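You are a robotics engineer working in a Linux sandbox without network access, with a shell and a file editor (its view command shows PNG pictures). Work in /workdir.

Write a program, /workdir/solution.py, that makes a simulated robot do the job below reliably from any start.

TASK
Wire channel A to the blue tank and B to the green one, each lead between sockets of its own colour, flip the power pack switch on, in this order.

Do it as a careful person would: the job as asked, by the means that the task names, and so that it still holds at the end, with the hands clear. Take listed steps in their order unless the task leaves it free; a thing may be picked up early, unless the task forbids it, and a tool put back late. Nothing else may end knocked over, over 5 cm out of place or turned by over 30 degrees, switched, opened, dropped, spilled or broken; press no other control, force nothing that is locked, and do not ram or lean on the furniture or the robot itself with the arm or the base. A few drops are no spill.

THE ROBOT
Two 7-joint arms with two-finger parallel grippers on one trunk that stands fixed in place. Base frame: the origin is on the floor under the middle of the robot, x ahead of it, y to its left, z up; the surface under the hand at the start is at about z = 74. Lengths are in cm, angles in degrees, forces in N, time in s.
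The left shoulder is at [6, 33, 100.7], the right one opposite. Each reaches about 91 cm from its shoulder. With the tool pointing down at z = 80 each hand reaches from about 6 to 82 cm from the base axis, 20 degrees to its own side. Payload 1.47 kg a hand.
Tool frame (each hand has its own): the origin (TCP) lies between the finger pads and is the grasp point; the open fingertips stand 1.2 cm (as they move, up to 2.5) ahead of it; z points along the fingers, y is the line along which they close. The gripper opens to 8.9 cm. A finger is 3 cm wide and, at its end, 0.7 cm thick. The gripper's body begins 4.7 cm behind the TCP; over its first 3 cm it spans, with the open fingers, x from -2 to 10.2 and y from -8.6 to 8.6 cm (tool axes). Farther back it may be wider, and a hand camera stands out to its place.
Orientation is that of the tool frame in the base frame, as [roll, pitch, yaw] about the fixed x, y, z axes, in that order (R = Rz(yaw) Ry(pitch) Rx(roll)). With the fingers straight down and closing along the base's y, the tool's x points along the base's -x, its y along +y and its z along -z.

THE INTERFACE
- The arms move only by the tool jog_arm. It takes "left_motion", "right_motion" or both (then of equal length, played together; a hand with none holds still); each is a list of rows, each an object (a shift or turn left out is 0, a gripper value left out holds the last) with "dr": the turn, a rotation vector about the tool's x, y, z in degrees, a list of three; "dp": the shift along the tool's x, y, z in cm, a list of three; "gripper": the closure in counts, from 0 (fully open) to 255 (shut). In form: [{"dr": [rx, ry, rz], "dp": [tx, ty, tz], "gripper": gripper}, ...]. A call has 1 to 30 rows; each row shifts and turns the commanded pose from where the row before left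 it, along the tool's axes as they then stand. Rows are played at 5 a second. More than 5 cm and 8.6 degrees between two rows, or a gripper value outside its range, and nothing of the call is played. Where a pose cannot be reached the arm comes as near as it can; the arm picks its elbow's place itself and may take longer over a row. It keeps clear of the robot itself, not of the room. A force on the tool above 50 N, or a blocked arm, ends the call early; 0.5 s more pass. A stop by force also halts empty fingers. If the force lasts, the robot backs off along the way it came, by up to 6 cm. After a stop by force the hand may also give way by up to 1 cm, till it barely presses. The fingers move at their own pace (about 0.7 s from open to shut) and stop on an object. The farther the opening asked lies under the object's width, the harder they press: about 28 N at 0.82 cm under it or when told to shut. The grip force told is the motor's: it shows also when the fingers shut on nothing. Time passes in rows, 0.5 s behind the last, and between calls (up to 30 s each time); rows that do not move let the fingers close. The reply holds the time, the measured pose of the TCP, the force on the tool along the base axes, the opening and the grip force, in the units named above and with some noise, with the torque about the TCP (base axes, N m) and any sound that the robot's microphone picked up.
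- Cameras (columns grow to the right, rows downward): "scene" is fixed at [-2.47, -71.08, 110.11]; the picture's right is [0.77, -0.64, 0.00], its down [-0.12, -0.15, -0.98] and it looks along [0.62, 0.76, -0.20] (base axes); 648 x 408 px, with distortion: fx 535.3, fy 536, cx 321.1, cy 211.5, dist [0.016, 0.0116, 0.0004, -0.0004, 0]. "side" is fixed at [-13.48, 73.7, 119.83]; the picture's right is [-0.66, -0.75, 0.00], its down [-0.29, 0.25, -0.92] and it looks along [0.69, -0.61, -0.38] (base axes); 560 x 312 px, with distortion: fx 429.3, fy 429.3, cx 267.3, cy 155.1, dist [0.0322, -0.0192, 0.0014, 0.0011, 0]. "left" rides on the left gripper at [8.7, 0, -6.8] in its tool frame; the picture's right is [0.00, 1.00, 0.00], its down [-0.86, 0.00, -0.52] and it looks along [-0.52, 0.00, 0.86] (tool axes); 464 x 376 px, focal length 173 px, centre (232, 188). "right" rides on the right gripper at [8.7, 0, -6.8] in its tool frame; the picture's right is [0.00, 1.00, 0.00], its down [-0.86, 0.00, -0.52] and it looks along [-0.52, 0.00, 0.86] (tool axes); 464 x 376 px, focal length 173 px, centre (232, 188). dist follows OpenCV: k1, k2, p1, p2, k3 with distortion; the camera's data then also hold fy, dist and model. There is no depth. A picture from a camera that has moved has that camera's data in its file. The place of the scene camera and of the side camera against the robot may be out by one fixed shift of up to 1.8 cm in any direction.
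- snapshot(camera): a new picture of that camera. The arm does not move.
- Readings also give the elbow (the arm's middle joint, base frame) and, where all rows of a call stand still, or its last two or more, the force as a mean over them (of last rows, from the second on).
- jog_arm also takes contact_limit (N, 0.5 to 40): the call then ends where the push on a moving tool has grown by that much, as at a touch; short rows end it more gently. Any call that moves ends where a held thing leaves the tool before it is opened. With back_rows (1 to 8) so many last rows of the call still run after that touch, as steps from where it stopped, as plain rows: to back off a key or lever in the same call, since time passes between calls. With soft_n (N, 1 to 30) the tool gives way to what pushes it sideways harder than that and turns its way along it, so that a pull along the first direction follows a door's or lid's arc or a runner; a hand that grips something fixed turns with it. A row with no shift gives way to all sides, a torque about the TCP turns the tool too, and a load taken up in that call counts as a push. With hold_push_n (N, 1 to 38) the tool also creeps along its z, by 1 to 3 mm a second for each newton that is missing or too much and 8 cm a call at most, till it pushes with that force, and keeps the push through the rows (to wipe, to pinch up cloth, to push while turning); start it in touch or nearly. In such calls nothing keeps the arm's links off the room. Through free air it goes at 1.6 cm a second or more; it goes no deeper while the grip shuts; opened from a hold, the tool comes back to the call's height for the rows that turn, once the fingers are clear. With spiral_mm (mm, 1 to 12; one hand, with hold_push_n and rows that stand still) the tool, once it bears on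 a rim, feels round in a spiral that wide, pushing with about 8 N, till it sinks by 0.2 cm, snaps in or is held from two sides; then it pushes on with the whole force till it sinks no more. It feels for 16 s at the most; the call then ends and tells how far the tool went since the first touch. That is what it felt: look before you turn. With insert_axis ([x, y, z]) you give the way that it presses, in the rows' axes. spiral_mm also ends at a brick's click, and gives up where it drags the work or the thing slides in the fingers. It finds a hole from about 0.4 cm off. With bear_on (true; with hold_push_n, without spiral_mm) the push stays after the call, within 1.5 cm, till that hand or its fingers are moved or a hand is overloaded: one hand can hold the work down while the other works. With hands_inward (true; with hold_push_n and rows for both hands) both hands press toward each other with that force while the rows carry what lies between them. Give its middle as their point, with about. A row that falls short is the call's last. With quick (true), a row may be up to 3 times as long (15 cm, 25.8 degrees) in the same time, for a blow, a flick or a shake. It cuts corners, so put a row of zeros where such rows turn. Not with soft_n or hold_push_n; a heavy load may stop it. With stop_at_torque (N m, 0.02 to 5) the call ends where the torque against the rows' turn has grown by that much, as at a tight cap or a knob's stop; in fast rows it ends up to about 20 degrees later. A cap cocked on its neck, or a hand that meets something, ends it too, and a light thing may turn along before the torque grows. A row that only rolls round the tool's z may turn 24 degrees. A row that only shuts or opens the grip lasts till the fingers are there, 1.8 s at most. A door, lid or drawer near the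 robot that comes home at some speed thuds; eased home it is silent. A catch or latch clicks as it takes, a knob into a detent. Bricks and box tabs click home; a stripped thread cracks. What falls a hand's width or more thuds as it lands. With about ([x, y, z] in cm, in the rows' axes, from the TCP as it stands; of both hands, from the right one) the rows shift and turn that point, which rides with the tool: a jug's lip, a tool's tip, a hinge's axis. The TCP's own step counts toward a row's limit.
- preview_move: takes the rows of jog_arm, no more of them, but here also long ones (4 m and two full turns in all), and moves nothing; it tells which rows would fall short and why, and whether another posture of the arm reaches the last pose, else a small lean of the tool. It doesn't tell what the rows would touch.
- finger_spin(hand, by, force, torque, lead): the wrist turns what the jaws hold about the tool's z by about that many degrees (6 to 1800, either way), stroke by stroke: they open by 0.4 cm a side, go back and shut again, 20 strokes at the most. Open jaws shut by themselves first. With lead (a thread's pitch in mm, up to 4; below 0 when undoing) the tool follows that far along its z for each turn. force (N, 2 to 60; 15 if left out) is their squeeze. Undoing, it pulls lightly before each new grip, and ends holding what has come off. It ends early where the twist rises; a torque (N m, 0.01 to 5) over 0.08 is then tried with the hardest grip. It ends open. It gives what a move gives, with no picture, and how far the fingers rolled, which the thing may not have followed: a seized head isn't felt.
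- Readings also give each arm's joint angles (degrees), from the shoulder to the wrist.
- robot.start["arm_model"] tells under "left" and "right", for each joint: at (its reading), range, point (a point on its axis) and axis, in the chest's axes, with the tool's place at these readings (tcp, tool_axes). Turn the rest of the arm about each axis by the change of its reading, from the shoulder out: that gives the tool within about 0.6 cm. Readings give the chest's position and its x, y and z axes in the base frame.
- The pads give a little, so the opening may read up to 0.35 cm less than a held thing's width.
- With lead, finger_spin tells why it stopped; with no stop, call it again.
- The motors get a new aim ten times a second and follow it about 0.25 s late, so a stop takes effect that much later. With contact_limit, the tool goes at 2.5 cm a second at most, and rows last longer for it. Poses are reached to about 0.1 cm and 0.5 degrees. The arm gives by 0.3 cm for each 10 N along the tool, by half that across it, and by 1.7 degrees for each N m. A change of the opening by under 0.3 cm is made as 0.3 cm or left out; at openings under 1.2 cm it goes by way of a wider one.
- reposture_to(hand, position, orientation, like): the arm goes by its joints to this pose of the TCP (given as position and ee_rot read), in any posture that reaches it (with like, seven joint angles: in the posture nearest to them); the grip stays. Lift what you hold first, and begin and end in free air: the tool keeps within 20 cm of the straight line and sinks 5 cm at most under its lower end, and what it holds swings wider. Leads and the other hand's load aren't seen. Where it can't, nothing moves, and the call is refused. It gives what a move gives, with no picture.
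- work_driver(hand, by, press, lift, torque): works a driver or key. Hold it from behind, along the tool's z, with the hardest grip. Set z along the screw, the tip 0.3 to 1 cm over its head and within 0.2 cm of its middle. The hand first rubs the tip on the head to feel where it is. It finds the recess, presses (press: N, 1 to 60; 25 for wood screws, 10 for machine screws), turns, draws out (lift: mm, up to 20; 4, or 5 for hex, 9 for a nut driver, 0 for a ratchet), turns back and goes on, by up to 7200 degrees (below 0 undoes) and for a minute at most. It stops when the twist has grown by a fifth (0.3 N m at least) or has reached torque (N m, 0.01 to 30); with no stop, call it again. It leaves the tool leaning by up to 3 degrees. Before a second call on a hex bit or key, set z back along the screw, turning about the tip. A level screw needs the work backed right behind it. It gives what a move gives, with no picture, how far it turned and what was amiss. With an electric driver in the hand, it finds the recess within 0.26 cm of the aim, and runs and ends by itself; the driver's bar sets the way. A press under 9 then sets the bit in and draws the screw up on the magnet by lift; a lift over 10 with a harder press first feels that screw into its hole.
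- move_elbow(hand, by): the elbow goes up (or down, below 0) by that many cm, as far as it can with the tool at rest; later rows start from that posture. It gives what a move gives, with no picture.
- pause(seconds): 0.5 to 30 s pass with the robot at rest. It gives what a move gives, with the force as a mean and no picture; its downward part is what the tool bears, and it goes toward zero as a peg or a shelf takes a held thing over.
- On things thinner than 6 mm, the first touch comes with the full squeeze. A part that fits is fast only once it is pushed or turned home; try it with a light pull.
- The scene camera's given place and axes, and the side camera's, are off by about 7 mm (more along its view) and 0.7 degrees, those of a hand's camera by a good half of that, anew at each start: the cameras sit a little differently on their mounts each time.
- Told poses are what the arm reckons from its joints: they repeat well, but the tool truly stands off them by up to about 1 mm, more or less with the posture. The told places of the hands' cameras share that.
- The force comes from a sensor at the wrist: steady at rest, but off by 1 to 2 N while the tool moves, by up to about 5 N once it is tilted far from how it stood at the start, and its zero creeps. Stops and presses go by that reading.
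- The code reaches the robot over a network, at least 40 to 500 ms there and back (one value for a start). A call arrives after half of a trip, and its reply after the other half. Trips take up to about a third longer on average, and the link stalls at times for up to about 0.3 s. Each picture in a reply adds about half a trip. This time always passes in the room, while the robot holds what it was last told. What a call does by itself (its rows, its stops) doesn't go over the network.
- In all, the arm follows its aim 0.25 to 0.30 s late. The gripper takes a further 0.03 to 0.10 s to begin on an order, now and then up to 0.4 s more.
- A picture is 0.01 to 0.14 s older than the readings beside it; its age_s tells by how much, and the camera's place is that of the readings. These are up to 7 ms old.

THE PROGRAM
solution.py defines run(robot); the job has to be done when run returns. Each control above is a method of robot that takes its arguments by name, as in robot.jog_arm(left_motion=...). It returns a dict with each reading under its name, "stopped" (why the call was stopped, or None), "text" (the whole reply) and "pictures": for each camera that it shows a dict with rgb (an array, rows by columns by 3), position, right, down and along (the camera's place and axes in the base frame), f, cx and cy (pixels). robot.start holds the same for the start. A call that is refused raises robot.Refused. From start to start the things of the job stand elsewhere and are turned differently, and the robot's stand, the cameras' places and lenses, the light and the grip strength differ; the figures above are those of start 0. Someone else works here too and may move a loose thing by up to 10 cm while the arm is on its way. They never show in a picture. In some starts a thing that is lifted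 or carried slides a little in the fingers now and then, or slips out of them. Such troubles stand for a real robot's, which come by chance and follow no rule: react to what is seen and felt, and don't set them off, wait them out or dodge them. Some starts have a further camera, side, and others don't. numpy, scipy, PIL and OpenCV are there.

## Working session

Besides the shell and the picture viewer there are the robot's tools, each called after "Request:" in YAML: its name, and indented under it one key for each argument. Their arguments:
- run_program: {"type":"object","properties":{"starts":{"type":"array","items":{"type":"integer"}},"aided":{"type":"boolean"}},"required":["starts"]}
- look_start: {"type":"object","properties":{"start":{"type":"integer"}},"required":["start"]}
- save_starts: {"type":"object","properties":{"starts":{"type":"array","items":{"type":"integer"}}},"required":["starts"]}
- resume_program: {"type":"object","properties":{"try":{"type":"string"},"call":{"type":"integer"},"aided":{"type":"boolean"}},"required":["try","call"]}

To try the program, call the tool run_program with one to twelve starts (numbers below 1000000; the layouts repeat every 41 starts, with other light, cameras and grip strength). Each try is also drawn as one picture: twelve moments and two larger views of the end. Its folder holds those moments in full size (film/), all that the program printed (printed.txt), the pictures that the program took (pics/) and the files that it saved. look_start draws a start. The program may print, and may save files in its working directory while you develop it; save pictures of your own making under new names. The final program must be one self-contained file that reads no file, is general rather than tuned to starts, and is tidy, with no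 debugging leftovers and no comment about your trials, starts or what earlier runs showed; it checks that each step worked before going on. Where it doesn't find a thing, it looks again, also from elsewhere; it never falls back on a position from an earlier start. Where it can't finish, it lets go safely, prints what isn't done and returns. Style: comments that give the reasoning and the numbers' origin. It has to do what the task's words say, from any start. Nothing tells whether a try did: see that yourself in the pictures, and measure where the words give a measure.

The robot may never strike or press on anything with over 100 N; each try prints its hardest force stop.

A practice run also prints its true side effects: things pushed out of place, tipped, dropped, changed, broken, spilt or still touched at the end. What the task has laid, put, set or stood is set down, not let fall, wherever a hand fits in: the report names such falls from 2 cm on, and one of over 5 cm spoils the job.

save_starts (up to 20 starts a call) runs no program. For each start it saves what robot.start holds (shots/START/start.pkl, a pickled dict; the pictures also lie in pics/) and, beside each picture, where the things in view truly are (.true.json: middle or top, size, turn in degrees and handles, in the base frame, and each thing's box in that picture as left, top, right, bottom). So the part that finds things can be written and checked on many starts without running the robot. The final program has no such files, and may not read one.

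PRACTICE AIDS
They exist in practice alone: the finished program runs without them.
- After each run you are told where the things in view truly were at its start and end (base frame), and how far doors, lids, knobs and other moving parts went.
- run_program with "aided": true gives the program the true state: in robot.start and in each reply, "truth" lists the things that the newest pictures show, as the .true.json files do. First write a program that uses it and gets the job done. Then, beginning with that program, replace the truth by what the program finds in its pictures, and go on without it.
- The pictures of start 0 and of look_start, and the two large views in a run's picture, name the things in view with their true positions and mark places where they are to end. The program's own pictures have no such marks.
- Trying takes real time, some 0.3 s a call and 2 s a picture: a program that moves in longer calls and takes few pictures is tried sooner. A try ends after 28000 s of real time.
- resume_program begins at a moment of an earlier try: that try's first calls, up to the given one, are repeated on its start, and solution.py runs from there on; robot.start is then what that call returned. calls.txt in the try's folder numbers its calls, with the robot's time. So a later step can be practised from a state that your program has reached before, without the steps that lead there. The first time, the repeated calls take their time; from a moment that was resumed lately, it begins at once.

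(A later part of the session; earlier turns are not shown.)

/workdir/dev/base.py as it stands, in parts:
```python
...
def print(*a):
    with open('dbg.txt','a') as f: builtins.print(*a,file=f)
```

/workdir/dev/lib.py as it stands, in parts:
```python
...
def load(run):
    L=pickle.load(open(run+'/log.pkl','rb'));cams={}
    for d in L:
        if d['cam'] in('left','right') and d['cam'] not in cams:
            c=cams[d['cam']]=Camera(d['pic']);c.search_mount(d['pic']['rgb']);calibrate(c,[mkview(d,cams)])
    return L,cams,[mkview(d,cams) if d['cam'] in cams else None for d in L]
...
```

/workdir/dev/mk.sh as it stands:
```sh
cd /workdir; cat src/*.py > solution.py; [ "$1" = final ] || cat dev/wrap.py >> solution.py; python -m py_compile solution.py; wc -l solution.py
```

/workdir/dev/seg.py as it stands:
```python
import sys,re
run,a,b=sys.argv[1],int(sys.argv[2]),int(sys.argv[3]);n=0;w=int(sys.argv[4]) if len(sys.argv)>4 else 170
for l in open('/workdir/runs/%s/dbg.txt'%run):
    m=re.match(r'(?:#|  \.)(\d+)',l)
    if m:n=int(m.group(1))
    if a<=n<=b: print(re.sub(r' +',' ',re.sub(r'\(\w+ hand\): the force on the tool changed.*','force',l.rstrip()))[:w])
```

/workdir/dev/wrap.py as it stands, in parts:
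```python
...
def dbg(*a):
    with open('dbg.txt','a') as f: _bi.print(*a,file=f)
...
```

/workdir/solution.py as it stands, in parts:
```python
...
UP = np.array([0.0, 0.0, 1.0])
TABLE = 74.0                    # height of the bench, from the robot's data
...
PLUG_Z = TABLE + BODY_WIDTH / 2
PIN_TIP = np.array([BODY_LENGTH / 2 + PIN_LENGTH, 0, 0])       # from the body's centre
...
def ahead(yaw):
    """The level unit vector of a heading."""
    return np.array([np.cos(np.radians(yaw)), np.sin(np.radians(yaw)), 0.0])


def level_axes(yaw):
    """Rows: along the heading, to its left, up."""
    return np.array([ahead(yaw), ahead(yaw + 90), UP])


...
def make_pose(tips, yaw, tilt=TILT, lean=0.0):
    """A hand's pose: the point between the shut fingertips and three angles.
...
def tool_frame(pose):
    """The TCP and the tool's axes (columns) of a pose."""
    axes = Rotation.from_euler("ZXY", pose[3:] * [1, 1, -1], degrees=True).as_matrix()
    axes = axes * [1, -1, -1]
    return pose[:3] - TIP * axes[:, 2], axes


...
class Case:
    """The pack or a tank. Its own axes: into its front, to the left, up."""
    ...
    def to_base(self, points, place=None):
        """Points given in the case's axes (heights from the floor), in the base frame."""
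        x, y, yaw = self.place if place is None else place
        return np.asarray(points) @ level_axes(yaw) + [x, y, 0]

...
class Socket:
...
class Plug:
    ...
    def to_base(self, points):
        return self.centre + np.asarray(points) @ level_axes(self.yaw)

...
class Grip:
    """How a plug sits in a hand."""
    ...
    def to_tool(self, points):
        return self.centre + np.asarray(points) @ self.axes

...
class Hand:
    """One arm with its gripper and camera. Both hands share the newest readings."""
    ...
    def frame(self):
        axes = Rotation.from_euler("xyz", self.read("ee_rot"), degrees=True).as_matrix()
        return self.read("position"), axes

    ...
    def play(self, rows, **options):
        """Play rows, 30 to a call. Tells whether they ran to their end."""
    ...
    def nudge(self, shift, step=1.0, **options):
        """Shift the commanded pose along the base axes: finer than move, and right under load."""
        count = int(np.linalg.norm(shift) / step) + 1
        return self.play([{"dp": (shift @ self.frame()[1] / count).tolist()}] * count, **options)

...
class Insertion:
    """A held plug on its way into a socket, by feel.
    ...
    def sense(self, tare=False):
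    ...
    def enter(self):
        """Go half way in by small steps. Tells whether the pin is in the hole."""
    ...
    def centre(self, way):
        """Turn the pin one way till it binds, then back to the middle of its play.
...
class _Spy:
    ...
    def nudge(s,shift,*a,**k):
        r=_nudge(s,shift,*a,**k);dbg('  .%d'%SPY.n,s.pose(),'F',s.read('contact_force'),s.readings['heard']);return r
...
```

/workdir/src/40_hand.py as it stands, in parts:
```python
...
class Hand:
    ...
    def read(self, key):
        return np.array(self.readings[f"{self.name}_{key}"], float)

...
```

```bash
cd /workdir && cat > dev/push.py <<'E'
import sys,re,glob,numpy as np
rows=[]
for run in sorted(glob.glob('runs/0[3-9][0-9]_*')):
    if run[5:8]<sys.argv[1]: continue
    try: L=open(run+'/dbg.txt').read().split('\n')
    except: continue
    first=False
    for l in L:
        if l.startswith('>> fill'): name=re.search(r'> <(\w+ \w+)',l).group(1)
        if 'find_hole/move' in l and l[0]=='#':
            j=re.findall(r'\[(.*?)\]',l)[3];first=True;n=l.split()[0]
        if ' pin ' in l:
            v=[np.array(list(map(float,x.split()))) for x in re.findall(r'\[(.*?)\]',l)[:4]]
            if l.split()[1]=='push' and first:
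                first=False;a=np.radians(v[3][1]);R=np.array([[np.cos(a),-np.sin(a)],[np.sin(a),np.cos(a)]])
                rows.append((run[5:].replace('start',''),n,name,v[3][1],v[0][0],R@(v[0]-p[0])[1:],-v[1][0],R@v[1][1:],'snap' in l,' '.join(j.split())))
            p=v
if __name__=='__main__':
    np.set_printoptions(precision=2,suppress=True)
    print(len(rows),'first pushes;',sum(r[8] for r in rows),'snapped')
    for r in rows:
        if r[2][0] in 'bg' and (abs(r[3])>5 or not r[8]) or len(sys.argv)>2: print(r[0],r[1],r[2],'l%.0f d%.2f'%(r[3],r[4]),r[5],'F%.0f'%r[6],r[7].round(0),'ok' if r[8] else '--',r[9])
E
python dev/push.py 044
```

```text
335 first pushes; 320 snapped
044_110 #77 blue red l-15 d1.77 [-0.12 -0.12] F19 [3. 6.] ok 55 48 -48 95 61 47 -8
047_110 #77 blue red l-15 d1.75 [-0.1  -0.09] F19 [3. 6.] ok 56 48 -48 96 62 46 -8
047_151 #77 blue red l-15 d1.77 [-0.09 -0.02] F20 [4. 7.] ok 52 45 -42 96 56 44 -6
047_192 #77 blue red l-15 d1.76 [-0.12 -0.11] F18 [5. 6.] ok 44 41 -32 97 46 38 -1
048_233 #80 blue red l-15 d1.71 [-0.04 -0.04] F20 [6. 8.] ok 40 39 -27 98 43 37 1
048_274 #77 blue red l-15 d1.76 [-0.11 -0.1 ] F19 [4. 7.] ok 45 42 -34 96 49 40 -2
050_32 #61 blue red l-15 d1.63 [-0.12 -0.1 ] F18 [4. 7.] -- 72 40 -53 112 60 36 9
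050_73 #61 blue red l-15 d1.64 [-0.02 -0.07] F18 [6. 7.] ok 72 40 -52 113 60 35 9
051_32 #60 blue red l-15 d1.54 [-0.07 -0.06] F18 [5. 7.] -- 73 41 -54 113 61 36 9
051_73 #62 blue red l-15 d1.69 [-0.05 -0.03] F18 [7. 7.] ok 73 40 -53 113 60 36 9
052_114 #66 blue red l-15 d1.62 [-0.02 -0.08] F18 [7. 8.] ok 53 30 -30 115 38 24 22
052_32 #65 blue red l-15 d1.55 [-0.05 -0.08] F18 [5. 7.] -- 51 29 -28 116 36 24 23
053_155 #67 blue red l-15 d1.64 [-0.1  -0.06] F16 [4. 7.] -- 51 29 -28 116 35 24 25
053_196 #68 blue red l-15 d1.62 [-0.01 -0.06] F18 [6. 8.] ok 46 28 -22 116 31 22 27
053_32 #65 blue red l-15 d1.53 [-0.07 -0.05] F18 [6. 7.] -- 50 29 -28 116 36 24 23
054_294 #229 green black l15 d1.72 [ 0.1  -0.11] F19 [-4.  9.] ok 70 30 -58 128 63 32 -7
054_295 #238 green black l30 d1.75 [ 0.31 -0.13] F9 [ 3. -2.] -- 176 -33 -159 117 8 3 43
054_295 #344 green black l30 d1.75 [0.24 0.02] F10 [2. 2.] -- 141 -60 -117 104 -88 34 116
054_295 #399 green black l30 d1.96 [ 0.21 -0.04] F9 [1. 2.] -- 143 -64 -115 100 -91 38 121
054_295 #484 green black l0 d1.86 [0.21 0.  ] F10 [4. 2.] -- 169 -83 -95 53 -91 92 99
054_295 #541 green black l15 d2.07 [ 0.14 -0.01] F8 [4. 2.] -- 151 -90 -87 78 -105 82 111
054_295 #618 green black l1 d1.73 [ 0.14 -0.04] F11 [2. 3.] -- 175 -85 -91 40 -99 95 99
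054_295 #688 green black l1 d2.05 [ 0.1  -0.01] F8 [5. 2.] -- 12 66 7 42 -16 71 82
054_295 #785 green black l1 d1.90 [0.18 0.01] F10 [4. 3.] -- 19 67 -12 40 1 71 76
054_295 #910 green black l2 d0.90 [-0.    0.01] F3 [2. 3.] -- 14 75 -6 24 -4 79 78
054_295 #1013 green black l2 d1.57 [0.21 0.01] F13 [1. 5.] -- 16 69 -10 37 -1 72 75
```

```bash
cd /workdir && sed -n '236,242p' runs/054_start295/calls.txt | cut -c1-150; python dev/seg.py 054_start295 229 238 200 | grep -E "^==" ; cat > dev/xbear.py <<'E'

def _run(robot):
    global Camera
    readings=dict(robot.start); hand=Hand.__new__(Hand); hand.robot,hand.readings,hand.name,hand.side=robot,readings,SIDE,(1 if SIDE=='left' else -1)
    pose=hand.pose(); p0=make_pose([0,0,TABLE+0.38],0); tcp,axes=tool_frame(p0)
    grip=Grip(None,p0,3.0,True,(np.array([0.25,0,PLUG_Z])-tcp)@axes,level_axes(0)@axes)
    case=Case('green',(12.2,21.4,9.4)); tip=grip.to_base(PIN_TIP,pose); case.place=np.r_[(tip+0.33*ahead(pose[3]))[:2],pose[3]]
    socket=Socket(case,'green','black',0.0)
    ins=Insertion(hand,grip,socket); ins.sense(tare=True); ins.enter(); 
    EXP(ins)
def bear_to(s,D):
    for _ in range(4):
        down=(s.frame@s.load)[2]
        if abs(down-D)<1.5: break
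        s.hand.nudge(-0.02*(D-down)*UP); s.sense(); dbg('   bear',s.pin,s.load@s.frame.T@level_axes(s.hand.pose()[3]).T,s.twist.round())
def shove(s,dx,dz=0):
    s.hand.nudge(dx*ahead(s.hand.pose()[3])-dz*UP,4); s.sense(); dbg('   shove',s.pin,s.load@s.frame.T@level_axes(s.hand.pose()[3]).T,s.twist.round(),s.hand.readings['heard'])
SIDE='right'
def EXP(s):
    s.centre((1,0)); bear_to(s,12)
    for _ in range(12):
        shove(s,0.15)
        if 'snap' in s.hand.readings['heard']: break
E
sh dev/mk.sh; cat dev/xbear.py >> solution.py
```

```text
236 376.4 s snapshot
237 381.6 s jog_arm
238 382.4 s jog_arm
239 383.4 s jog_arm
240 384.2 s jog_arm
241 385.0 s jog_arm
242 385.8 s jog_arm
== observe [] -> [<black [ 44.75 -15. ] 97> <black [ 39.91 -15.65] 98> <red [ 56.38 -13.21] 102>]
== plan_grip [<black [ 39.91 -15.65] 98> 2] -> <grip [ 39.94 -15.9 74.38 97.62 0. 10. ] 3.0 True None>
== take -> <grip [ 39.89 -15.92 74.33 97.28 -0.1 10.1 ] 3.0 True [0.32 0. 2.28]>
== plan_approach [<grip [ 39.89 -15.92 74.33 97.28 -0.1 10.1 ] 3.0 True [0.32 0. 2.28]> <green black [ 67.25 -21.07 -36.64]>] -> [[-7.3 -7.5 0.5] 30]
== plan_route [<grip [ 39.89 -15.92 74.33 97.28 -0.1 10.1 ] 3.0 True [0.32 0. 2.28]> [ 39.86 -15.93 74.6 97.28 -0.1 10.1 ] [ 57.79 -15.74 79.07 -36.64 30. 10. ]] -> [[ 39.86 -15.93 79.3 97.28 -0.1 10.
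== align [<green black [ 67.21 -21.11 -36.44]>] -> True
== would_fence_in [<grip [ 39.89 -15.92 74.33 97.28 -0.1 10.1 ] 3.0 True [0.32 0. 2.28]> <green black [ 67.21 -21.11 -36.44]>] -> False
== slide_in_hand [<grip [ 39.89 -15.92 74.33 97.28 -0.1 10.1 ] 3.0 True [0.32 0. 2.28]>] -> 0.02
1764 solution.py
```

Request:
resume_program:
  try: "054_start295"
  call: 239
  aided: true

```text
start 295: the program ran to its end; ended at 406 s after 28 calls; force stops 0; side effects: bl black lead1 a is still touched; picture: runs/055_start295/film.png
truly, at the start (base frame, cm): red lead middle [50.1, 26.7, 74.2]; red plug middle [41.0, 13.7, 74.6], turned 66.0 degrees; red plug middle [45.5, 11.5, 74.6], turned 67.0 degrees; black lead middle [55.5, 14.4, 74.2]; black plug middle [51.7, -1.0, 74.6], turned 89.0 degrees; black plug middle [56.7, -1.4, 74.6], turned 83.0 degrees; black lead middle [44.3, -30.4, 74.2]; black plug middle [39.7, -15.2, 74.6], turned 105.0 degrees; black plug middle [44.7, -14.6, 74.6], turned 91.0 degrees; red lead middle [58.0, -28.7, 74.2]; red plug middle [51.4, -14.3, 74.6], turned 110.0 degrees; red plug middle [56.3, -12.9, 74.6], turned 105.0 degrees; power pack switch middle [66.6, -0.1, 83.4], turned to -12.0 degrees (shut -12.0, open 12.0)
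truly, at the end (base frame, cm): red lead middle [50.2, 11.6, 76.1]; red plug middle [64.8, 19.7, 78.8], turned 132.0 degrees; red plug middle [62.7, 2.4, 78.8], turned 95.0 degrees; black lead middle [58.7, 22.7, 76.0]; black plug middle [63.7, 31.7, 78.8], turned 103.0 degrees; black plug middle [62.2, 6.5, 78.8], turned 118.0 degrees; black lead middle [54.8, -16.1, 75.0]; black plug middle [70.2, -15.5, 78.7], turned 47.0 degrees; black plug middle [50.4, -3.4, 74.6], turned 176.0 degrees; red lead middle [53.5, -28.2, 75.0]; red plug middle [63.2, -25.2, 78.8], turned 27.0 degrees; red plug middle [56.6, -12.8, 74.6], turned 150.0 degrees; power pack switch middle [66.6, -0.1, 83.4], turned to -12.0 degrees (shut -12.0, open 12.0); green blotting tank middle [72.6, -25.0, 79.3], turned -129.0 degrees; power pack middle [73.2, 0.7, 78.6], turned -83.0 degrees; blue blotting tank middle [71.5, 26.4, 79.3], turned -85.0 degrees
truly, parts that move: power pack switch turns from -12 (shut) to 12 (open) degrees: -12 at the start, -12 to -12 on the way, -12 at the end
```

```bash
cd /workdir && grep -E "bear|shove|centre" runs/055_start295/dbg.txt | sed -E 's/ +/ /g' | cut -c1-110 | tail -17
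```

```text
 .12 centre pin [ 0.96 -0.07 -0.06] F [-3.8 -0.2 1. ] M [ 2. -2. -1.] [-36.1 30. 8.7] g 27.3 in 0.00 [-2.7 -0.
 bear [ 0.95 -0.07 -0.07] [-6.36 -3.16 4.6 ] [-0. 1. -2.]
 bear [ 0.96 -0.07 -0.07] [-7.18 -4.24 6.1 ] [ 1. -1. -2.]
 bear [ 0.96 -0.07 -0.07] [-7.89 -5.13 7.6 ] [ 1. -1. -1.]
 bear [ 0.97 -0.06 -0.08] [-8.51 -5.81 8.8 ] [ 1. -0. -0.]
 shove [ 0.97 -0.06 -0.08] [-9.36 -5.66 9.2 ] [ 1. -0. -2.] 
 shove [ 0.99 -0.04 -0.12] [-10.81 -6.21 9.3 ] [ 1. -1. -1.] 
 shove [ 1.04 -0.07 -0.17] [-11.84 -6.5 9.1 ] [ 2. -4. -1.] 
 shove [ 1.07 -0.07 -0.22] [-12.84 -6.3 9.3 ] [ 1. -4. -1.] 
 shove [ 1.08 -0.06 -0.24] [-14.37 -6.4 10.2 ] [ 0. 1. -3.] 
 shove [ 1.1 -0.04 -0.29] [-16.15 -7.69 10.8 ] [ 2. 7. -1.] 
 shove [ 1.4 0.04 -0.46] [-12.94 -3.44 6.5 ] [ 2. 16. -12.] 
 shove [ 1.39 0.04 -0.46] [-13.82 -3.59 7.5 ] [ 3. 15. -17.] 
 shove [ 1.4 0.04 -0.46] [-16.73 -4.67 8.4 ] [ 4. 8. -15.] 
 shove [ 1.65 0.08 -0.55] [-13.21 -1.55 7.1 ] [ 2. 21. -24.] 
 shove [ 1.65 0.07 -0.55] [-16.4 -3.63 7.8 ] [ 4. 16. -22.] 
 shove [ 1.98 0.16 -0.68] [-13.06 -0.24 5.3 ] [ 7. 17. -37.] 
```

```bash
cd /workdir && cat >> dev/xbear.py <<'E'
def lev(s): return s.load@s.frame.T@level_axes(s.hand.pose()[3]).T
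def go(s,d):
    a=lev(s); p=s.pin@s.frame.T@level_axes(s.hand.pose()[3]).T
    s.hand.nudge(np.array(d,float)@level_axes(s.hand.pose()[3]),4); s.sense(); q=s.pin@s.frame.T@level_axes(s.hand.pose()[3]).T
    dbg('   go',np.array(d,float),'pin',q,'load',lev(s).round(1),'d',(lev(s)-a).round(1),s.twist.round(),s.hand.pose()[3:].round(1),s.hand.readings['heard'])
    return 'snap' in s.hand.readings['heard']
E
sh dev/mk.sh; cat dev/xbear.py >> solution.py; cat >> solution.py <<'E'
def EXP(s):
    s.centre((1,0))
    for d in ([0,-.15,0],[0,-.15,0],[0,.15,0],[0,.15,0],[0,.15,0],[0,-.15,0],[0,0,-.15],[0,0,-.15],[0,0,.15],[0,0,.15],[.15,0,0],[-.15,0,0],[-.15,0,0],[.15,0,0]): go(s,d)
    go(s,[0,-.3,-.6]); go(s,[1.3,-.2,-.5]); go(s,[-.6,.3,.8])
E
```

```text
1764 solution.py
```

Request:
resume_program:
  try: "054_start295"
  call: 239

```text
start 295: the program ran to its end; ended at 408 s after 30 calls; force stops 0; side effects: bl black lead1 a is still touched; picture: runs/056_start295/film.png
truly, at the start (base frame, cm): red lead middle [50.1, 26.7, 74.2]; red plug middle [41.0, 13.7, 74.6], turned 66.0 degrees; red plug middle [45.5, 11.5, 74.6], turned 67.0 degrees; black lead middle [55.5, 14.4, 74.2]; black plug middle [51.7, -1.0, 74.6], turned 89.0 degrees; black plug middle [56.7, -1.4, 74.6], turned 83.0 degrees; black lead middle [44.3, -30.4, 74.2]; black plug middle [39.7, -15.2, 74.6], turned 105.0 degrees; black plug middle [44.7, -14.6, 74.6], turned 91.0 degrees; red lead middle [58.0, -28.7, 74.2]; red plug middle [51.4, -14.3, 74.6], turned 110.0 degrees; red plug middle [56.3, -12.9, 74.6], turned 105.0 degrees; power pack switch middle [66.6, -0.1, 83.4], turned to -12.0 degrees (shut -12.0, open 12.0)
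truly, at the end (base frame, cm): red lead middle [50.2, 11.6, 76.1]; red plug middle [64.8, 19.7, 78.8], turned 132.0 degrees; red plug middle [62.7, 2.4, 78.8], turned 95.0 degrees; black lead middle [58.7, 22.7, 76.0]; black plug middle [63.7, 31.7, 78.8], turned 103.0 degrees; black plug middle [62.2, 6.5, 78.8], turned 118.0 degrees; black lead middle [54.2, -16.0, 75.0]; black plug middle [69.4, -15.3, 78.7], turned 51.0 degrees; red lead middle [53.7, -28.0, 75.0]; red plug middle [62.7, -25.3, 78.8], turned 31.0 degrees; power pack switch middle [66.6, -0.1, 83.4], turned to -12.0 degrees (shut -12.0, open 12.0); green blotting tank middle [72.1, -24.7, 79.3], turned -127.0 degrees; power pack middle [73.2, 0.7, 78.6], turned -83.0 degrees; blue blotting tank middle [71.5, 26.4, 79.3], turned -85.0 degrees
truly, parts that move: power pack switch turns from -12 (shut) to 12 (open) degrees: -12 at the start, -12 to -12 on the way, -12 at the end
```

```bash
cd /workdir && grep -E " go " runs/056_start295/dbg.txt | sed -E 's/ +/ /g' | cut -c1-140
```

```text
 go [ 0. -0.15 0. ] pin [ 0.97 -0.03 -0.12] load [-3.9 0. 1. ] d [ 0.4 1.8 -1.1] [ 2. -5. -3.] [-35.8 30.4 8.4] 
 go [ 0. -0.15 0. ] pin [ 0.97 -0.03 -0.12] load [-2.6 2.4 0.3] d [ 1.3 2.4 -0.7] [-1. -4. -3.] [-35.6 30.2 8.6] 
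 go [0. 0.15 0. ] pin [ 0.98 -0.02 -0.11] load [-4. 0.1 1.2] d [-1.4 -2.4 0.9] [ 1. -4. -0.] [-35.7 30.1 8.6] 
 go [0. 0.15 0. ] pin [ 0.97 -0.02 -0.12] load [-5.4 -1.7 2.1] d [-1.4 -1.8 0.9] [-0. -3. -2.] [-35.9 30. 8.4] 
 go [0. 0.15 0. ] pin [ 0.98 -0.01 -0.12] load [-6.1 -4. 2.9] d [-0.7 -2.3 0.8] [ 0. -3. -1.] [-36.1 29.9 8.4] 
 go [ 0. -0.15 0. ] pin [ 0.97 -0.01 -0.12] load [-5.3 -2. 2. ] d [ 0.8 2. -0.9] [ 2. -0. -2.] [-36. 30. 8.4] 
 go [ 0. 0. -0.15] pin [ 0.98 -0.02 -0.12] load [-6.8 -3.3 4.8] d [-1.4 -1.3 2.8] [ 2. -2. -1.] [-35.9 30.1 8.7] 
 go [ 0. 0. -0.15] pin [ 0.99 -0.02 -0.12] load [-7.2 -4. 6.1] d [-0.5 -0.7 1.3] [ 3. -1. -1.] [-35.9 30.1 8.8] 
 go [0. 0. 0.15] pin [ 0.98 -0.01 -0.12] load [-6.7 -3.4 5. ] d [ 0.5 0.6 -1.1] [ 2. -2. -1.] [-35.8 30.1 8.8] 
 go [0. 0. 0.15] pin [ 0.99 -0.02 -0.12] load [-5.5 -1.9 2.2] d [ 1.3 1.5 -2.8] [ 1. -3. -1.] [-36. 30. 8.4] 
 go [0.15 0. 0. ] pin [ 0.99 -0.02 -0.12] load [-6.1 -1.6 2.1] d [-0.7 0.3 -0.1] [ 1. -2. -0.] [-35.9 30. 8.4] 
 go [-0.15 0. 0. ] pin [ 0.99 -0.02 -0.12] load [-5.4 -1.8 2. ] d [ 0.8 -0.2 -0.1] [ 1. -3. -1.] [-36. 30. 8.4] 
 go [-0.15 0. 0. ] pin [ 0.99 -0.01 -0.13] load [-2.6 -0.2 1. ] d [ 2.8 1.6 -1. ] [ 1. -2. -2.] [-36. 30. 8.6] 
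 go [0.15 0. 0. ] pin [ 0.99 -0.01 -0.12] load [-5.6 -1.7 2.3] d [-3. -1.5 1.3] [ 2. -3. -1.] [-35.8 30. 8.6] 
 go [ 0. -0.3 -0.6] pin [ 0.98 -0.02 -0.13] load [-5.8 0.3 7.5] d [-0.3 2. 5.2] [ 1. -2. -2.] [-35.2 30.6 9.3] 
 go [ 1.3 -0.2 -0.5] pin [ 1.12 0.07 -0.3 ] load [-20.8 -4.3 16.7] d [-15. -4.6 9.2] [ -1. 26. -11.] [-34.7 30.5 8.6] 
 go [-0.6 0.3 0.8] pin [ 1.12 0.08 -0.32] load [-12. -2. 6.7] d [ 8.8 2.3 -10. ] [-2. 10. -2.] [-35.3 30.1 8.3] 
```

```bash
cd /workdir && sh dev/mk.sh; cat dev/xbear.py >> solution.py; cat >> solution.py <<'E'
def EXP(s):
    s.centre((1,0))
    go(s,[0,-.4,-.6]); go(s,[1.3,-.4,-.5])
    for _ in range(5):
        if go(s,[.35,-.15,-.1]): break
    go(s,[-1,.6,1])
E
```

```text
1764 solution.py
```

Request:
resume_program:
  try: "054_start295"
  call: 239

```text
start 295: the program ran to its end; ended at 401 s after 21 calls; force stops 0; side effects: bl black lead1 a is still touched; picture: runs/057_start295/film.png
truly, at the start (base frame, cm): red lead middle [50.1, 26.7, 74.2]; red plug middle [41.0, 13.7, 74.6], turned 66.0 degrees; red plug middle [45.5, 11.5, 74.6], turned 67.0 degrees; black lead middle [55.5, 14.4, 74.2]; black plug middle [51.7, -1.0, 74.6], turned 89.0 degrees; black plug middle [56.7, -1.4, 74.6], turned 83.0 degrees; black lead middle [44.3, -30.4, 74.2]; black plug middle [39.7, -15.2, 74.6], turned 105.0 degrees; black plug middle [44.7, -14.6, 74.6], turned 91.0 degrees; red lead middle [58.0, -28.7, 74.2]; red plug middle [51.4, -14.3, 74.6], turned 110.0 degrees; red plug middle [56.3, -12.9, 74.6], turned 105.0 degrees; power pack switch middle [66.6, -0.1, 83.4], turned to -12.0 degrees (shut -12.0, open 12.0)
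truly, at the end (base frame, cm): red lead middle [50.2, 11.6, 76.1]; red plug middle [64.8, 19.7, 78.8], turned 132.0 degrees; red plug middle [62.7, 2.4, 78.8], turned 95.0 degrees; black lead middle [58.7, 22.7, 76.0]; black plug middle [63.7, 31.7, 78.8], turned 103.0 degrees; black plug middle [62.2, 6.5, 78.8], turned 118.0 degrees; black lead middle [54.6, -16.4, 75.0]; black plug middle [70.1, -16.6, 78.7], turned 50.0 degrees; red lead middle [53.3, -28.5, 75.0]; red plug middle [63.4, -26.5, 78.8], turned 26.0 degrees; power pack switch middle [66.6, -0.1, 83.4], turned to -12.0 degrees (shut -12.0, open 12.0); green blotting tank middle [72.8, -26.1, 79.3], turned -127.0 degrees; power pack middle [73.2, 0.7, 78.6], turned -83.0 degrees; blue blotting tank middle [71.5, 26.4, 79.3], turned -85.0 degrees
truly, parts that move: power pack switch turns from -12 (shut) to 12 (open) degrees: -12 at the start, -12 to -12 on the way, -12 at the end
```

```bash
cd /workdir && grep -E " go " runs/057_start295/dbg.txt | sed -E 's/ +/ /g' | cut -c1-140
```

```text
 go [ 0. -0.4 -0.6] pin [ 0.97 -0.03 -0.09] load [-6.4 0.1 7.7] d [-1.6 2.4 5.2] [-0. -2. -6.] [-35.3 30.5 9.3] 
 go [ 1.3 -0.4 -0.5] pin [ 1.08 0.04 -0.27] load [-19.4 -0.8 16. ] d [-13. -0.9 8.3] [ -2. 16. -17.] [-34.4 30.7 8.8] 
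 go [ 0.35 -0.15 -0.1 ] pin [ 1.09 0.07 -0.32] load [-22.9 -1.7 17.1] d [-3.5 -0.9 1.1] [ -0. 22. -16.] [-34.2 30.7 8.5] 
 go [ 0.35 -0.15 -0.1 ] pin [ 1.7 0.1 -0.49] load [-17.8 5.1 13.9] d [ 5.2 6.7 -3.2] [ -4. 35. -35.] [-34.4 31. 8.2] 
 go [ 0.35 -0.15 -0.1 ] pin [ 1.7 0.1 -0.49] load [-22.1 5.3 15.4] d [-4.3 0.2 1.5] [ -4. 20. -43.] [-34.3 31. 8.2] 
 go [ 0.35 -0.15 -0.1 ] pin [ 2.24 -0.02 -0.6 ] load [-20.8 5.1 15.6] d [ 1.3 -0.2 0.2] [-32. -47. -56.] [-34.5 30.7 8.4] 
 go [ 0.35 -0.15 -0.1 ] pin [ 2.79 -0.24 -0.61] load [-20.1 9.9 15.5] d [ 0.8 4.8 -0.1] [-156. -106. -110.] [-34.8 30.4 9.1] 
 go [-1. 0.6 1. ] pin [ 2.95 -0.42 -0.64] load [-1.1 8. 0. ] d [ 18.9 -1.9 -15.5] [ -5. -2. -14.] [-35.2 30.4 8.6] 
```

```bash
cd /workdir && ls -d runs/*_start{8,49,90,131,172}; python dev/push.py 030 all | grep -E "^[0-9]+_(8|49|90|131|172) " | grep green
```

```text
runs/016_start8
runs/017_start8
runs/023_start8
runs/024_start8ls: cannot access 'runs/*_start49': No such file or directory
ls: cannot access 'runs/*_start90': No such file or directory
ls: cannot access 'runs/*_start131': No such file or directory
ls: cannot access 'runs/*_start172': No such file or directory
```

```bash
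cd /workdir && for r in 016 017 023 024; do echo $r; tail -1 runs/${r}_start8/printed.txt; done; awk '/>> fill.*green black/,/== fill/' runs/024_start8/dbg.txt | grep -E " pin |find_hole|plan_appr" | sed -E 's/ +/ /g' | cut -c1-175 | tail -22
```

```text
016
Stopped: the black plug would not go home at green. Not done: wiring channel B to the green tank, switching the power pack on
017
Stopped: the black plug would not go home at green. Not done: wiring channel B to the green tank, switching the power pack on
023
Stopped: a black plug was not found again. Not done: wiring channel B to the green tank, switching the power pack on
024
Done: switching the power pack on
 .187 enter pin [ 0.08 -0.04 0.02] F [ 0.1 -0.8 0.5] M [6. 9. 3.] [-36.5 29.9 9.8] g 27.9 in 0.22 [0 0] 
 .188 enter pin [ 0.27 -0.05 0.04] F [-1. -1.2 1.4] M [ 6. 11. 3.] [-36.5 29.9 9.8] g 27.2 in 0.22 [0 0] 
 .189 enter pin [ 0.37 -0.06 0.04] F [-3.4 -2.2 2.7] M [8. 9. 3.] [-36.5 29.8 9.8] g 28.0 in 0.22 [0 0] 
 .190 enter pin [ 0.42 -0.07 0.03] F [-5.8 -1.8 2.7] M [10. -4. 4.] [-36.3 29.8 9.7] g 28.2 in 0.22 [0 0] 
 .191 enter pin [ 0.47 -0.06 0.04] F [-7.7 -1.6 3.7] M [ 5. -4. 2.] [-36.3 29.9 9.6] g 27.5 in 0.22 [0 0] 
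 .192 enter pin [ 0.83 -0.06 0.03] F [-4.9 -0.5 2. ] M [ 0. 4. -0.] [-36.2 29.9 9.7] g 28.0 in 0.22 [0 0] 
 .193 centre pin [ 0.9 -0.07 0.05] F [-5.7 -1.5 3.5] M [10. -1. 3.] [-36.5 29.9 8.9] g 28.2 in 0.00 [1 0] 
 .194 centre pin [ 0.9 -0.05 0.06] F [-5.1 -0.4 3.7] M [5. 1. 1.] [-36. 30.1 8.1] g 27.7 in 0.00 [1 0] 
 .195 centre pin [ 0.91 -0.05 0.05] F [-4.1 0. 1.7] M [ -2. -10. 3.] [-36.2 30.3 7.3] g 27.9 in 0.00 [1 0] 
 .196 centre pin [ 0.93 -0.1 -0.01] F [-4.7 -0.2 1.8] M [ 7. -21. 3.] [-36.2 30. 6.2] g 28.0 in 0.00 [1 0] 
 .197 centre pin [ 0.91 -0.09 0.02] F [-3.7 -0.9 2.4] M [10. 10. 5.] [-36.1 30. 8.4] g 27.6 in 0.00 [-2.5 -0. ] 
 .198 push pin [ 1.51 0.06 -0.19] F [-16.1 -1.3 4.6] M [ 9. -6. -2.] [-36. 30. 7.5] g 28.3 in 1.52 [0 0] 
 .199 push pin [ 1.52 0.05 -0.18] F [-9.2 0.1 2.9] M [10. -3. 1.] [-35.9 30.1 8. ] g 27.8 in -0.58 [0 0] 
 .200 centre pin [ 1.5 0.06 -0.19] F [-7.3 1.9 1.7] M [ 6. -11. -17.] [-35.2 30.2 8.8] g 28.2 in 0.00 [0 1] 
 .201 centre pin [ 1.5 0.06 -0.19] F [-8.1 1.3 3.2] M [ 2. 0. -31.] [-34.4 30.3 9.3] g 27.7 in 0.00 [0 1] 
 .202 centre pin [ 1.52 0.07 -0.19] F [-7.9 -0.2 4.2] M [ 3. 10. 4.] [-36.8 30.1 7.9] g 27.7 in 0.00 [-0. -3.] 
 .203 centre pin [ 1.52 0.09 -0.19] F [-9.1 -0.3 4.2] M [ 5. 5. -0.] [-36.8 30.2 6.8] g 27.7 in 0.00 [1 0] 
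 .204 centre pin [ 1.52 0.09 -0.21] F [-9.3 -1. 3.6] M [11. -8. 0.] [-37.1 30.3 5.9] g 28.0 in 0.00 [1 0] 
 .205 centre pin [ 1.53 0.09 -0.25] F [-9. -0.3 3.2] M [ 8. -21. -0.] [-37.1 30.1 5. ] g 27.3 in 0.00 [1 0] 
 .206 centre pin [ 1.52 0.07 -0.22] F [-9.1 -1.1 5.5] M [ 8. 14. 3.] [-37. 30. 7.3] g 28.4 in 0.00 [-2.5 -0. ] 
 .207 push pin [ 2.21 0.15 -0.36] F [-12. 0.6 4.3] M [ 11. 39. -15.] [-37.5 29.7 6.9] g 28.6 in 1.18 [0 0] snap
 .208 push pin [ 2.27 0.16 -0.37] F [-8.3 2.1 3.3] M [-23. -4. -29.] [-37.3 29.7 7.1] g 27.7 in -0.43 [0 0] 
```

```bash
cd /workdir && sh dev/mk.sh; cat dev/xbear.py >> solution.py; cat >> solution.py <<'E'
def servo(s,dx,L,D,k=.05):
    a=lev(s); return go(s,[dx,k*(a[1]-L)-.3*dx,k*(a[2]-D)+.2*dx])
def EXP(s):
    s.centre((1,0))
    for D in (0,12):
        dbg('   go D',D)
        for _ in range(2): servo(s,0,0,D)
        for _ in range(14):
            servo(s,-.2,0,D)
            if s.pin[0]<.75: break
        for _ in range(20):
            servo(s,.2,0,D)
            if s.pin[0]>.9: break
E
```

```text
1764 solution.py
```

Request:
resume_program:
  try: "054_start295"
  call: 239

```text
start 295: the program ran to its end; ended at 432 s after 59 calls; force stops 0; side effects: bl black lead1 a is still touched; picture: runs/058_start295/film.png
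truly, at the start (base frame, cm): red lead middle [50.1, 26.7, 74.2]; red plug middle [41.0, 13.7, 74.6], turned 66.0 degrees; red plug middle [45.5, 11.5, 74.6], turned 67.0 degrees; black lead middle [55.5, 14.4, 74.2]; black plug middle [51.7, -1.0, 74.6], turned 89.0 degrees; black plug middle [56.7, -1.4, 74.6], turned 83.0 degrees; black lead middle [44.3, -30.4, 74.2]; black plug middle [39.7, -15.2, 74.6], turned 105.0 degrees; black plug middle [44.7, -14.6, 74.6], turned 91.0 degrees; red lead middle [58.0, -28.7, 74.2]; red plug middle [51.4, -14.3, 74.6], turned 110.0 degrees; red plug middle [56.3, -12.9, 74.6], turned 105.0 degrees; power pack switch middle [66.6, -0.1, 83.4], turned to -12.0 degrees (shut -12.0, open 12.0)
truly, at the end (base frame, cm): red lead middle [50.2, 11.6, 76.1]; red plug middle [64.8, 19.7, 78.8], turned 132.0 degrees; red plug middle [62.7, 2.4, 78.8], turned 95.0 degrees; black lead middle [58.7, 22.7, 76.0]; black plug middle [63.7, 31.7, 78.8], turned 103.0 degrees; black plug middle [62.2, 6.5, 78.8], turned 118.0 degrees; black lead middle [54.2, -16.1, 74.6]; black plug middle [69.4, -15.9, 75.1], turned 41.0 degrees; red lead middle [53.6, -28.3, 75.0]; red plug middle [63.5, -25.4, 78.8], turned 29.0 degrees; power pack switch middle [66.6, -0.1, 83.4], turned to -12.0 degrees (shut -12.0, open 12.0); green blotting tank middle [72.9, -25.6, 79.3], turned -131.0 degrees; power pack middle [73.2, 0.7, 78.6], turned -83.0 degrees; blue blotting tank middle [71.5, 26.4, 79.3], turned -85.0 degrees
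truly, parts that move: power pack switch turns from -12 (shut) to 12 (open) degrees: -12 at the start, -12 to -12 on the way, -12 at the end
```

```bash
cd /workdir && grep -E " go " runs/058_start295/dbg.txt | sed -E 's/ +/ /g; s/go \[[^]]*\]//; s/ d \[[^]]*\]//' | cut -c1-78
```

```text
 go D 0
  pin [ 0.99 -0.04 -0.08] load [-5.2 -0.1 -0.1] [ 2. -4. -1.] [-35.7 30. 9.1] 
  pin [ 0.99 -0.04 -0.08] load [-5.1 0.1 -0.3] [ 0. -5. -2.] [-35.7 30. 9.1] 
  pin [ 1. -0.04 -0.09] load [-2.9 0.9 -0.4] [ 2. -2. -2.] [-35.7 30.1 9.4] 
  pin [ 1. -0.04 -0.08] load [-1.9 1. -0.5] [-1. -2. -1.] [-35.8 30.1 9.5] 
  pin [ 1. -0.03 -0.08] load [-0.3 -0.6 1.3] [-1. -1. -2.] [-36. 30.1 9.6] 
  pin [ 1. -0.03 -0.09] load [3.6 0.5 0.7] [ 1. -1. -0.] [-36. 30.1 9.8] 
  pin [ 0.99 -0.03 -0.08] load [ 6.5 2.1 -0.2] [-2. -1. -1.] [-36. 30.2 10. ] 
  pin [ 0.85 -0.03 -0.07] load [ 5.5 -1.9 1.4] [2. 2. 1.] [-36.3 30. 10.1] 
  pin [ 0.61 -0. -0.08] load [ 5.9 -1. 1.4] [0. 2. 0.] [-36.2 30. 10.1] 
  pin [ 0.59 -0.01 -0.07] load [4.7 0.6 0.2] [-1. 4. -1.] [-36.1 30. 9.8] 
  pin [ 0.59 -0.01 -0.08] load [ 2.9 0.4 -0.7] [-1. 3. -1.] [-36.1 29.9 9.6] 
  pin [ 0.6 -0.01 -0.07] load [-0.7 -2.1 1.2] [-2. 2. -2.] [-36.1 30. 9.5] 
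  pin [ 0.6 -0.01 -0.08] load [-2.5 -0.8 -0.8] [ 2. -0. -1.] [-36. 30. 9.2] 
  pin [ 0.59 -0.06 -0.07] load [-4.3 -0.2 -0.3] [ 1. -1. -0.] [-35.8 30. 9.1] 
  pin [ 0.66 -0.02 -0.07] load [-4.5 1.8 -1.9] [ 2. -1. -1.] [-35.6 30. 8.9] 
  pin [ 0.91 -0.04 -0.07] load [-6.1 -1.1 0.4] [ 3. -4. 0.] [-35.8 29.9 9. ] 
 go D 12
  pin [ 0.97 -0.05 -0.07] load [-8.3 -2.6 6.3] [ 2. -0. -0.] [-35.5 30.2 9.7] 
  pin [ 0.99 -0.05 -0.09] load [-9. -2.8 10.1] [ 0. -2. -2.] [-35.2 30.5 10.1]
  pin [ 0.99 -0.07 -0.1 ] load [-6.4 -0.3 10. ] [-0. -1. -2.] [-35.1 30.7 10.4
  pin [ 0.99 -0.06 -0.08] load [-3.6 0.1 10.2] [-2. 1. -1.] [-34.9 30.9 10.7] 
  pin [ 0.99 -0.06 -0.09] load [-2.5 -1.3 11.3] [-1. 3. -2.] [-35.2 30.8 10.8]
  pin [ 0.99 -0.07 -0.08] load [ 1. 0.7 11.1] [ 1. 6. -3.] [-35.1 31. 11.1] 
  pin [ 0.99 -0.06 -0.07] load [ 1.6 -0.5 12.3] [ 1. 8. -1.] [-35.2 31. 11.3] 
  pin [ 0.98 -0.06 -0.07] load [ 4.6 0.3 11.3] [ 1. 10. -0.] [-35.2 31.1 11.5]
  pin [ 0.99 -0.06 -0.08] load [ 6.3 -0.8 11. ] [ 2. 10. 1.] [-35.4 31. 11.5] 
  pin [ 0.98 -0.07 -0.07] load [ 7.9 -0. 11.4] [ 0. 11. -3.] [-35.4 31.1 11.7]
  pin [ 0.97 -0.03 -0.1 ] load [ 9.9 0.7 12. ] [-1. 15. -2.] [-35.4 31.2 12. ]
  pin [ 0.98 -0.03 -0.11] load [11.5 -0. 12.1] [-0. 16. -2.] [-35.7 31.1 12.1]
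  pin [ 0.96 -0.02 -0.1 ] load [14.6 0.8 11. ] [ 1. 15. -3.] [-35.8 31.2 12.2]
  pin [ 0.95 -0.06 -0.07] load [15.4 -0.6 12.2] [ 0. 15. -3.] [-35.9 31.3 12.4
  pin [ 0.3 0.08 -0.35] load [9. 0.9 8.8] [ 1. 33. 6.] [-35.7 31.1 12.1] 
  pin [-1.01 0.11 -1.97] load [-0.1 -0.1 -0.2] [1. 1. 0.] [-36.1 30. 9.6] 
  pin [-0.72 0.06 -2.44] load [-0.1 -0.1 0. ] [ 0. -1. -1.] [-36.1 30. 9.6] 
  pin [-0.53 -0.03 -2.99] load [0. 0. 0.] [ 1. 2. -0.] [-36. 30. 9.7] 
  pin [-0.33 -0.14 -3.56] load [-0.2 -0. -0.2] [ 3. -4. -0.] [-36. 30. 9.7] 
  pin [-0.24 -0.04 -3.88] load [-2.5 -1. 5. ] [ -5. 24. -12.] [-36. 30.2 9.5] 
  pin [-0.23 -0.03 -3.89] load [-5.2 -2.7 10.2] [ -9. 51. -22.] [-35.9 30.3 9.
  pin [-0.18 -0.03 -3.9 ] load [-5.8 0.6 9.2] [ -5. 31. -30.] [-35.8 30.6 9.4]
  pin [-0.17 -0.03 -3.9 ] load [-7.2 0.1 10.2] [ -7. 33. -37.] [-35.7 30.4 9.5
  pin [-0.16 -0.01 -3.92] load [-9.3 -0.2 12.1] [ -9. 44. -41.] [-35.5 30.5 9.
  pin [-0.1 0.03 -3.9 ] load [-11.1 -0.2 11.4] [ -6. 35. -35.] [-35.5 30.4 9.3
  pin [ 0. 0.01 -3.9 ] load [-10.3 1.6 10.5] [ -5. 29. -39.] [-35.3 30.5 9.4] 
  pin [ 0.11 0.02 -3.9 ] load [-14. -0.8 12.1] [ -8. 32. -28.] [-35.3 30.4 9.4
  pin [ 0.32 -0.03 -3.9 ] load [-14.1 -0.4 11.8] [ -7. 35. -31.] [-35.2 30.5 9
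  pin [ 0.42 -0.02 -3.88] load [-16.1 2.4 12.4] [-30. 16. -19.] [-35.1 30.6 9.
  pin [ 0.83 -0.2 -3.88] load [-16.6 2.5 12.6] [ 8. 85. -26.] [-35.3 30.3 9.6]
  pin [ 1.36 -0.4 -3.81] load [-12.6 -3.3 11.4] [-12. 32. -8.] [-35.5 30.3 10.
```

```bash
cd /workdir && python dev/push.py 054 all | grep _295 | head -5;  cat >> dev/xbear.py <<'E'
def servo(s,dx,L,D,k=.02,lever=.5):
    a=lev(s); yaw=s.hand.pose()[3]; A=level_axes(yaw); axes=s.hand.frame()[1]
    shift=np.array([dx,k*(a[1]-L),k*(a[2]-D)])@A
    err=s.twist[1:]-lever*np.array([s.load[2],-s.load[1]])
    turn=np.where(np.abs(err)>4,err/25+np.sign(err)*.3,0)
    s.hand.play([{"dp":(shift@axes).tolist(),"dr":(s.frame[:,1:]@turn@axes).tolist()}],about=s.grip.to_tool(PIN_TIP-[.45,0,0]).tolist()); s.sense()
    dbg('   go pin',s.pin,'load',lev(s).round(1),s.twist[1:].round(),s.hand.pose()[[3,5]].round(1),s.hand.readings['heard'])
    return 'snap' in s.hand.readings['heard']
def ramp(s,L,D,dx=.1,n=25,k=.02):
    s.centre((1,0))
    for _ in range(3): servo(s,0,L,D,k)
    for _ in range(n):
        if servo(s,dx,L,D,k) or s.pin[0]>2 or s.load[0]<-32: break
E
sh dev/mk.sh; cat dev/xbear.py >> solution.py; cat >> solution.py <<'E'
SIDE='left'
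def EXP(s): ramp(s,0,0)
E
```

```text
054_295 #30 blue black l-0 d1.68 [-0.   -0.05] F19 [1. 8.] ok 41 27 -40 120 29 32 -12
054_295 #67 blue red l0 d1.71 [ 0.   -0.04] F23 [ 2. 10.] ok 52 32 -40 113 28 35 2
054_295 #121 A black l0 d1.65 [ 0.   -0.05] F20 [5. 7.] ok 71 41 -49 105 36 42 13
054_295 #157 A red l0 d1.63 [ 0.   -0.03] F22 [5. 8.] ok 78 52 -58 97 48 51 10
054_295 #202 green red l-0 d1.66 [ 0.02 -0.05] F20 [-6.  9.] ok 62 37 -53 115 34 40 28
1764 solution.py
```

Request:
resume_program:
  try: "054_start295"
  call: 122

```text
start 295: the program ran to its end; ended at 236 s after 24 calls; force stops 0; side effects: bl black lead0 b is still touched; picture: runs/059_start295/film.png
truly, at the start (base frame, cm): red lead middle [50.1, 26.7, 74.2]; red plug middle [41.0, 13.7, 74.6], turned 66.0 degrees; red plug middle [45.5, 11.5, 74.6], turned 67.0 degrees; black lead middle [55.5, 14.4, 74.2]; black plug middle [51.7, -1.0, 74.6], turned 89.0 degrees; black plug middle [56.7, -1.4, 74.6], turned 83.0 degrees; black lead middle [44.3, -30.4, 74.2]; black plug middle [39.7, -15.2, 74.6], turned 105.0 degrees; black plug middle [44.7, -14.6, 74.6], turned 91.0 degrees; red lead middle [58.0, -28.7, 74.2]; red plug middle [51.4, -14.3, 74.6], turned 110.0 degrees; red plug middle [56.3, -12.9, 74.6], turned 105.0 degrees; power pack switch middle [66.6, -0.1, 83.4], turned to -12.0 degrees (shut -12.0, open 12.0)
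truly, at the end (base frame, cm): red lead middle [50.5, 23.5, 75.1]; red plug middle [64.8, 19.7, 78.8], turned 136.0 degrees; red plug middle [44.5, 7.5, 74.6], turned 63.0 degrees; black lead middle [58.7, 22.7, 76.1]; black plug middle [63.7, 31.7, 78.8], turned 105.0 degrees; black plug middle [62.1, 6.5, 78.8], turned 3.0 degrees; black lead middle [44.3, -30.4, 74.2]; black plug middle [39.7, -15.2, 74.6], turned 105.0 degrees; black plug middle [44.7, -14.6, 74.6], turned 91.0 degrees; red lead middle [58.0, -28.7, 74.2]; red plug middle [51.4, -14.3, 74.6], turned 110.0 degrees; red plug middle [56.3, -12.9, 74.6], turned 105.0 degrees; power pack switch middle [66.6, -0.1, 83.4], turned to -12.0 degrees (shut -12.0, open 12.0); power pack middle [73.2, 0.7, 78.6], turned -83.0 degrees; blue blotting tank middle [71.5, 26.4, 79.3], turned -85.0 degrees; green blotting tank middle [72.1, -24.7, 79.3], turned -127.0 degrees
truly, parts that move: power pack switch turns from -12 (shut) to 12 (open) degrees: -12 at the start, -12 to -12 on the way, -12 at the end
```

```bash
cd /workdir && grep -E " go | enter " runs/059_start295/dbg.txt | sed -E 's/ +/ /g' | cut -c1-84; sed -i 's/def EXP(s): ramp(s,0,0)/def EXP(s): ramp(s,0,12)/' solution.py
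```

```text
 .1 enter pin [-0.09 -0.06 0.01] F [-0.2 -0.3 0. ] M [ 3. -4. 1.] [7.2 0.1 9.9] g 28
 .2 enter pin [0.13 0.01 0.01] F [-0.1 -0.1 0.1] M [ 1. -1. 0.] [7.2 0.1 9.9] g 28.0
 .3 enter pin [ 0.33 -0.06 -0.01] F [-0.3 -0.5 0.5] M [0. 4. 1.] [7.1 0.1 9.9] g 28.
 .4 enter pin [ 0.51 -0.03 -0.02] F [-2.1 -0.9 0.8] M [-0. 2. 1.] [7.1 0.1 9.8] g 28
 .5 enter pin [ 0.76 -0.07 0. ] F [-2.8 -0.1 1.1] M [3. 3. 2.] [7.2 0.1 9.8] g 28.2 
 .6 enter pin [ 0.93 -0.06 -0.01] F [-2.6 0. 1. ] M [-2. 1. -0.] [7.2 0.1 9.8] g 28.
 go pin [ 0.99 -0.06 -0.03] load [-1.8 -0.1 1.8] [4. 1.] [6.9 9.4] 
 go pin [ 0.99 -0.06 -0.03] load [-2.8 -0.1 1.5] [-1. 0.] [6.8 9.3] 
 go pin [ 0.99 -0.06 -0.03] load [ 0.4 -1. -1.3] [1. 1.] [6.8 9.3] 
 go pin [ 1. -0.07 -0.03] load [-3.7 1.4 1.1] [ 3. -0.] [7. 9.2] 
 go pin [ 1.04 -0.07 -0.04] load [-4.5 1.2 0. ] [-0. -1.] [6.9 9. ] 
 go pin [ 1.08 -0.06 -0.01] load [-5.6 0.3 1.4] [2. 1.] [6.8 9.1] 
 go pin [ 1.1 -0.06 -0.02] load [-6.4 1.2 0.7] [3. 0.] [6.9 8.9] 
 go pin [ 1.16 -0.07 -0.02] load [-7.2 0.2 0.5] [-1. 0.] [6.8 8.8] 
 go pin [ 1.2 -0.08 -0.02] load [-8. 1.4 1.2] [ 5. -0.] [6.9 8.8] 
 go pin [ 1.26 -0.07 -0.05] load [-9.1 0.9 1. ] [-2. 3.] [7. 8.6] 
 go pin [ 1.37 -0.07 -0.03] load [-9. 0.4 1.2] [-3. -2.] [7.1 8.6] 
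 go pin [ 1.42 -0.07 -0.03] load [-9. 0.1 1. ] [-2. 1.] [7.1 8.6] 
 go pin [ 1.52 -0.05 -0.01] load [-8.9 -0. -0.3] [-1. -0.] [7.1 8.5] snap
```

Request:
resume_program:
  try: "054_start295"
  call: 122

```text
start 295: the program ran to its end; ended at 232 s after 20 calls; force stops 0; side effects: bl black lead0 b is still touched; picture: runs/060_start295/film.png
truly, at the start (base frame, cm): red lead middle [50.1, 26.7, 74.2]; red plug middle [41.0, 13.7, 74.6], turned 66.0 degrees; red plug middle [45.5, 11.5, 74.6], turned 67.0 degrees; black lead middle [55.5, 14.4, 74.2]; black plug middle [51.7, -1.0, 74.6], turned 89.0 degrees; black plug middle [56.7, -1.4, 74.6], turned 83.0 degrees; black lead middle [44.3, -30.4, 74.2]; black plug middle [39.7, -15.2, 74.6], turned 105.0 degrees; black plug middle [44.7, -14.6, 74.6], turned 91.0 degrees; red lead middle [58.0, -28.7, 74.2]; red plug middle [51.4, -14.3, 74.6], turned 110.0 degrees; red plug middle [56.3, -12.9, 74.6], turned 105.0 degrees; power pack switch middle [66.6, -0.1, 83.4], turned to -12.0 degrees (shut -12.0, open 12.0)
truly, at the end (base frame, cm): red lead middle [50.5, 23.5, 75.1]; red plug middle [64.8, 19.7, 78.8], turned 136.0 degrees; red plug middle [44.5, 7.5, 74.6], turned 63.0 degrees; black lead middle [58.7, 22.7, 76.0]; black plug middle [63.7, 31.7, 78.8], turned 105.0 degrees; black plug middle [62.2, 6.5, 78.8], turned 136.0 degrees; black lead middle [44.3, -30.4, 74.2]; black plug middle [39.7, -15.2, 74.6], turned 105.0 degrees; black plug middle [44.7, -14.6, 74.6], turned 91.0 degrees; red lead middle [58.0, -28.7, 74.2]; red plug middle [51.4, -14.3, 74.6], turned 110.0 degrees; red plug middle [56.3, -12.9, 74.6], turned 105.0 degrees; power pack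 switch middle [66.6, -0.1, 83.4], turned to -12.0 degrees (shut -12.0, open 12.0); power pack middle [73.2, 0.7, 78.6], turned -83.0 degrees; blue blotting tank middle [71.5, 26.4, 79.3], turned -85.0 degrees; green blotting tank middle [72.1, -24.7, 79.3], turned -127.0 degrees
truly, parts that move: power pack switch turns from -12 (shut) to 12 (open) degrees: -12 at the start, -12 to -12 on the way, -12 at the end
```

```bash
cd /workdir && grep -E " go " runs/060_start295/dbg.txt | sed -E 's/ +/ /g' | cut -c1-84
```

```text
 go pin [ 1. -0.06 -0.04] load [-2.9 0.4 3.5] [2. 0.] [6.9 9.5] 
 go pin [ 1.03 -0.06 -0.04] load [-4.4 1. 6.5] [3. 1.] [7. 9.7] 
 go pin [ 1.07 -0.07 -0.05] load [-5.9 1.8 8.6] [ 2. -2.] [7.1 9.8] 
 go pin [ 1.16 -0.08 -0.02] load [-7.2 2.4 10.4] [ 6. -2.] [7.2 9.9] 
 go pin [ 1.17 -0.07 -0.03] load [-7.8 1.7 10.5] [ 3. -2.] [7.1 9.8] 
 go pin [ 1.2 -0.07 -0.03] load [-8.8 1.6 11. ] [ 6. -3.] [7. 9.8] 
 go pin [ 1.22 -0.06 -0.03] load [-9.4 1.5 11. ] [ 5. -2.] [7. 9.7] 
 go pin [ 1.43 -0.06 -0.05] load [-8.8 1.2 11.9] [ 7. -1.] [6.9 9.8] 
 go pin [ 1.63 -0.06 -0.05] load [-8.6 0.7 11.5] [10. 0.] [6.9 9.8] snap
```

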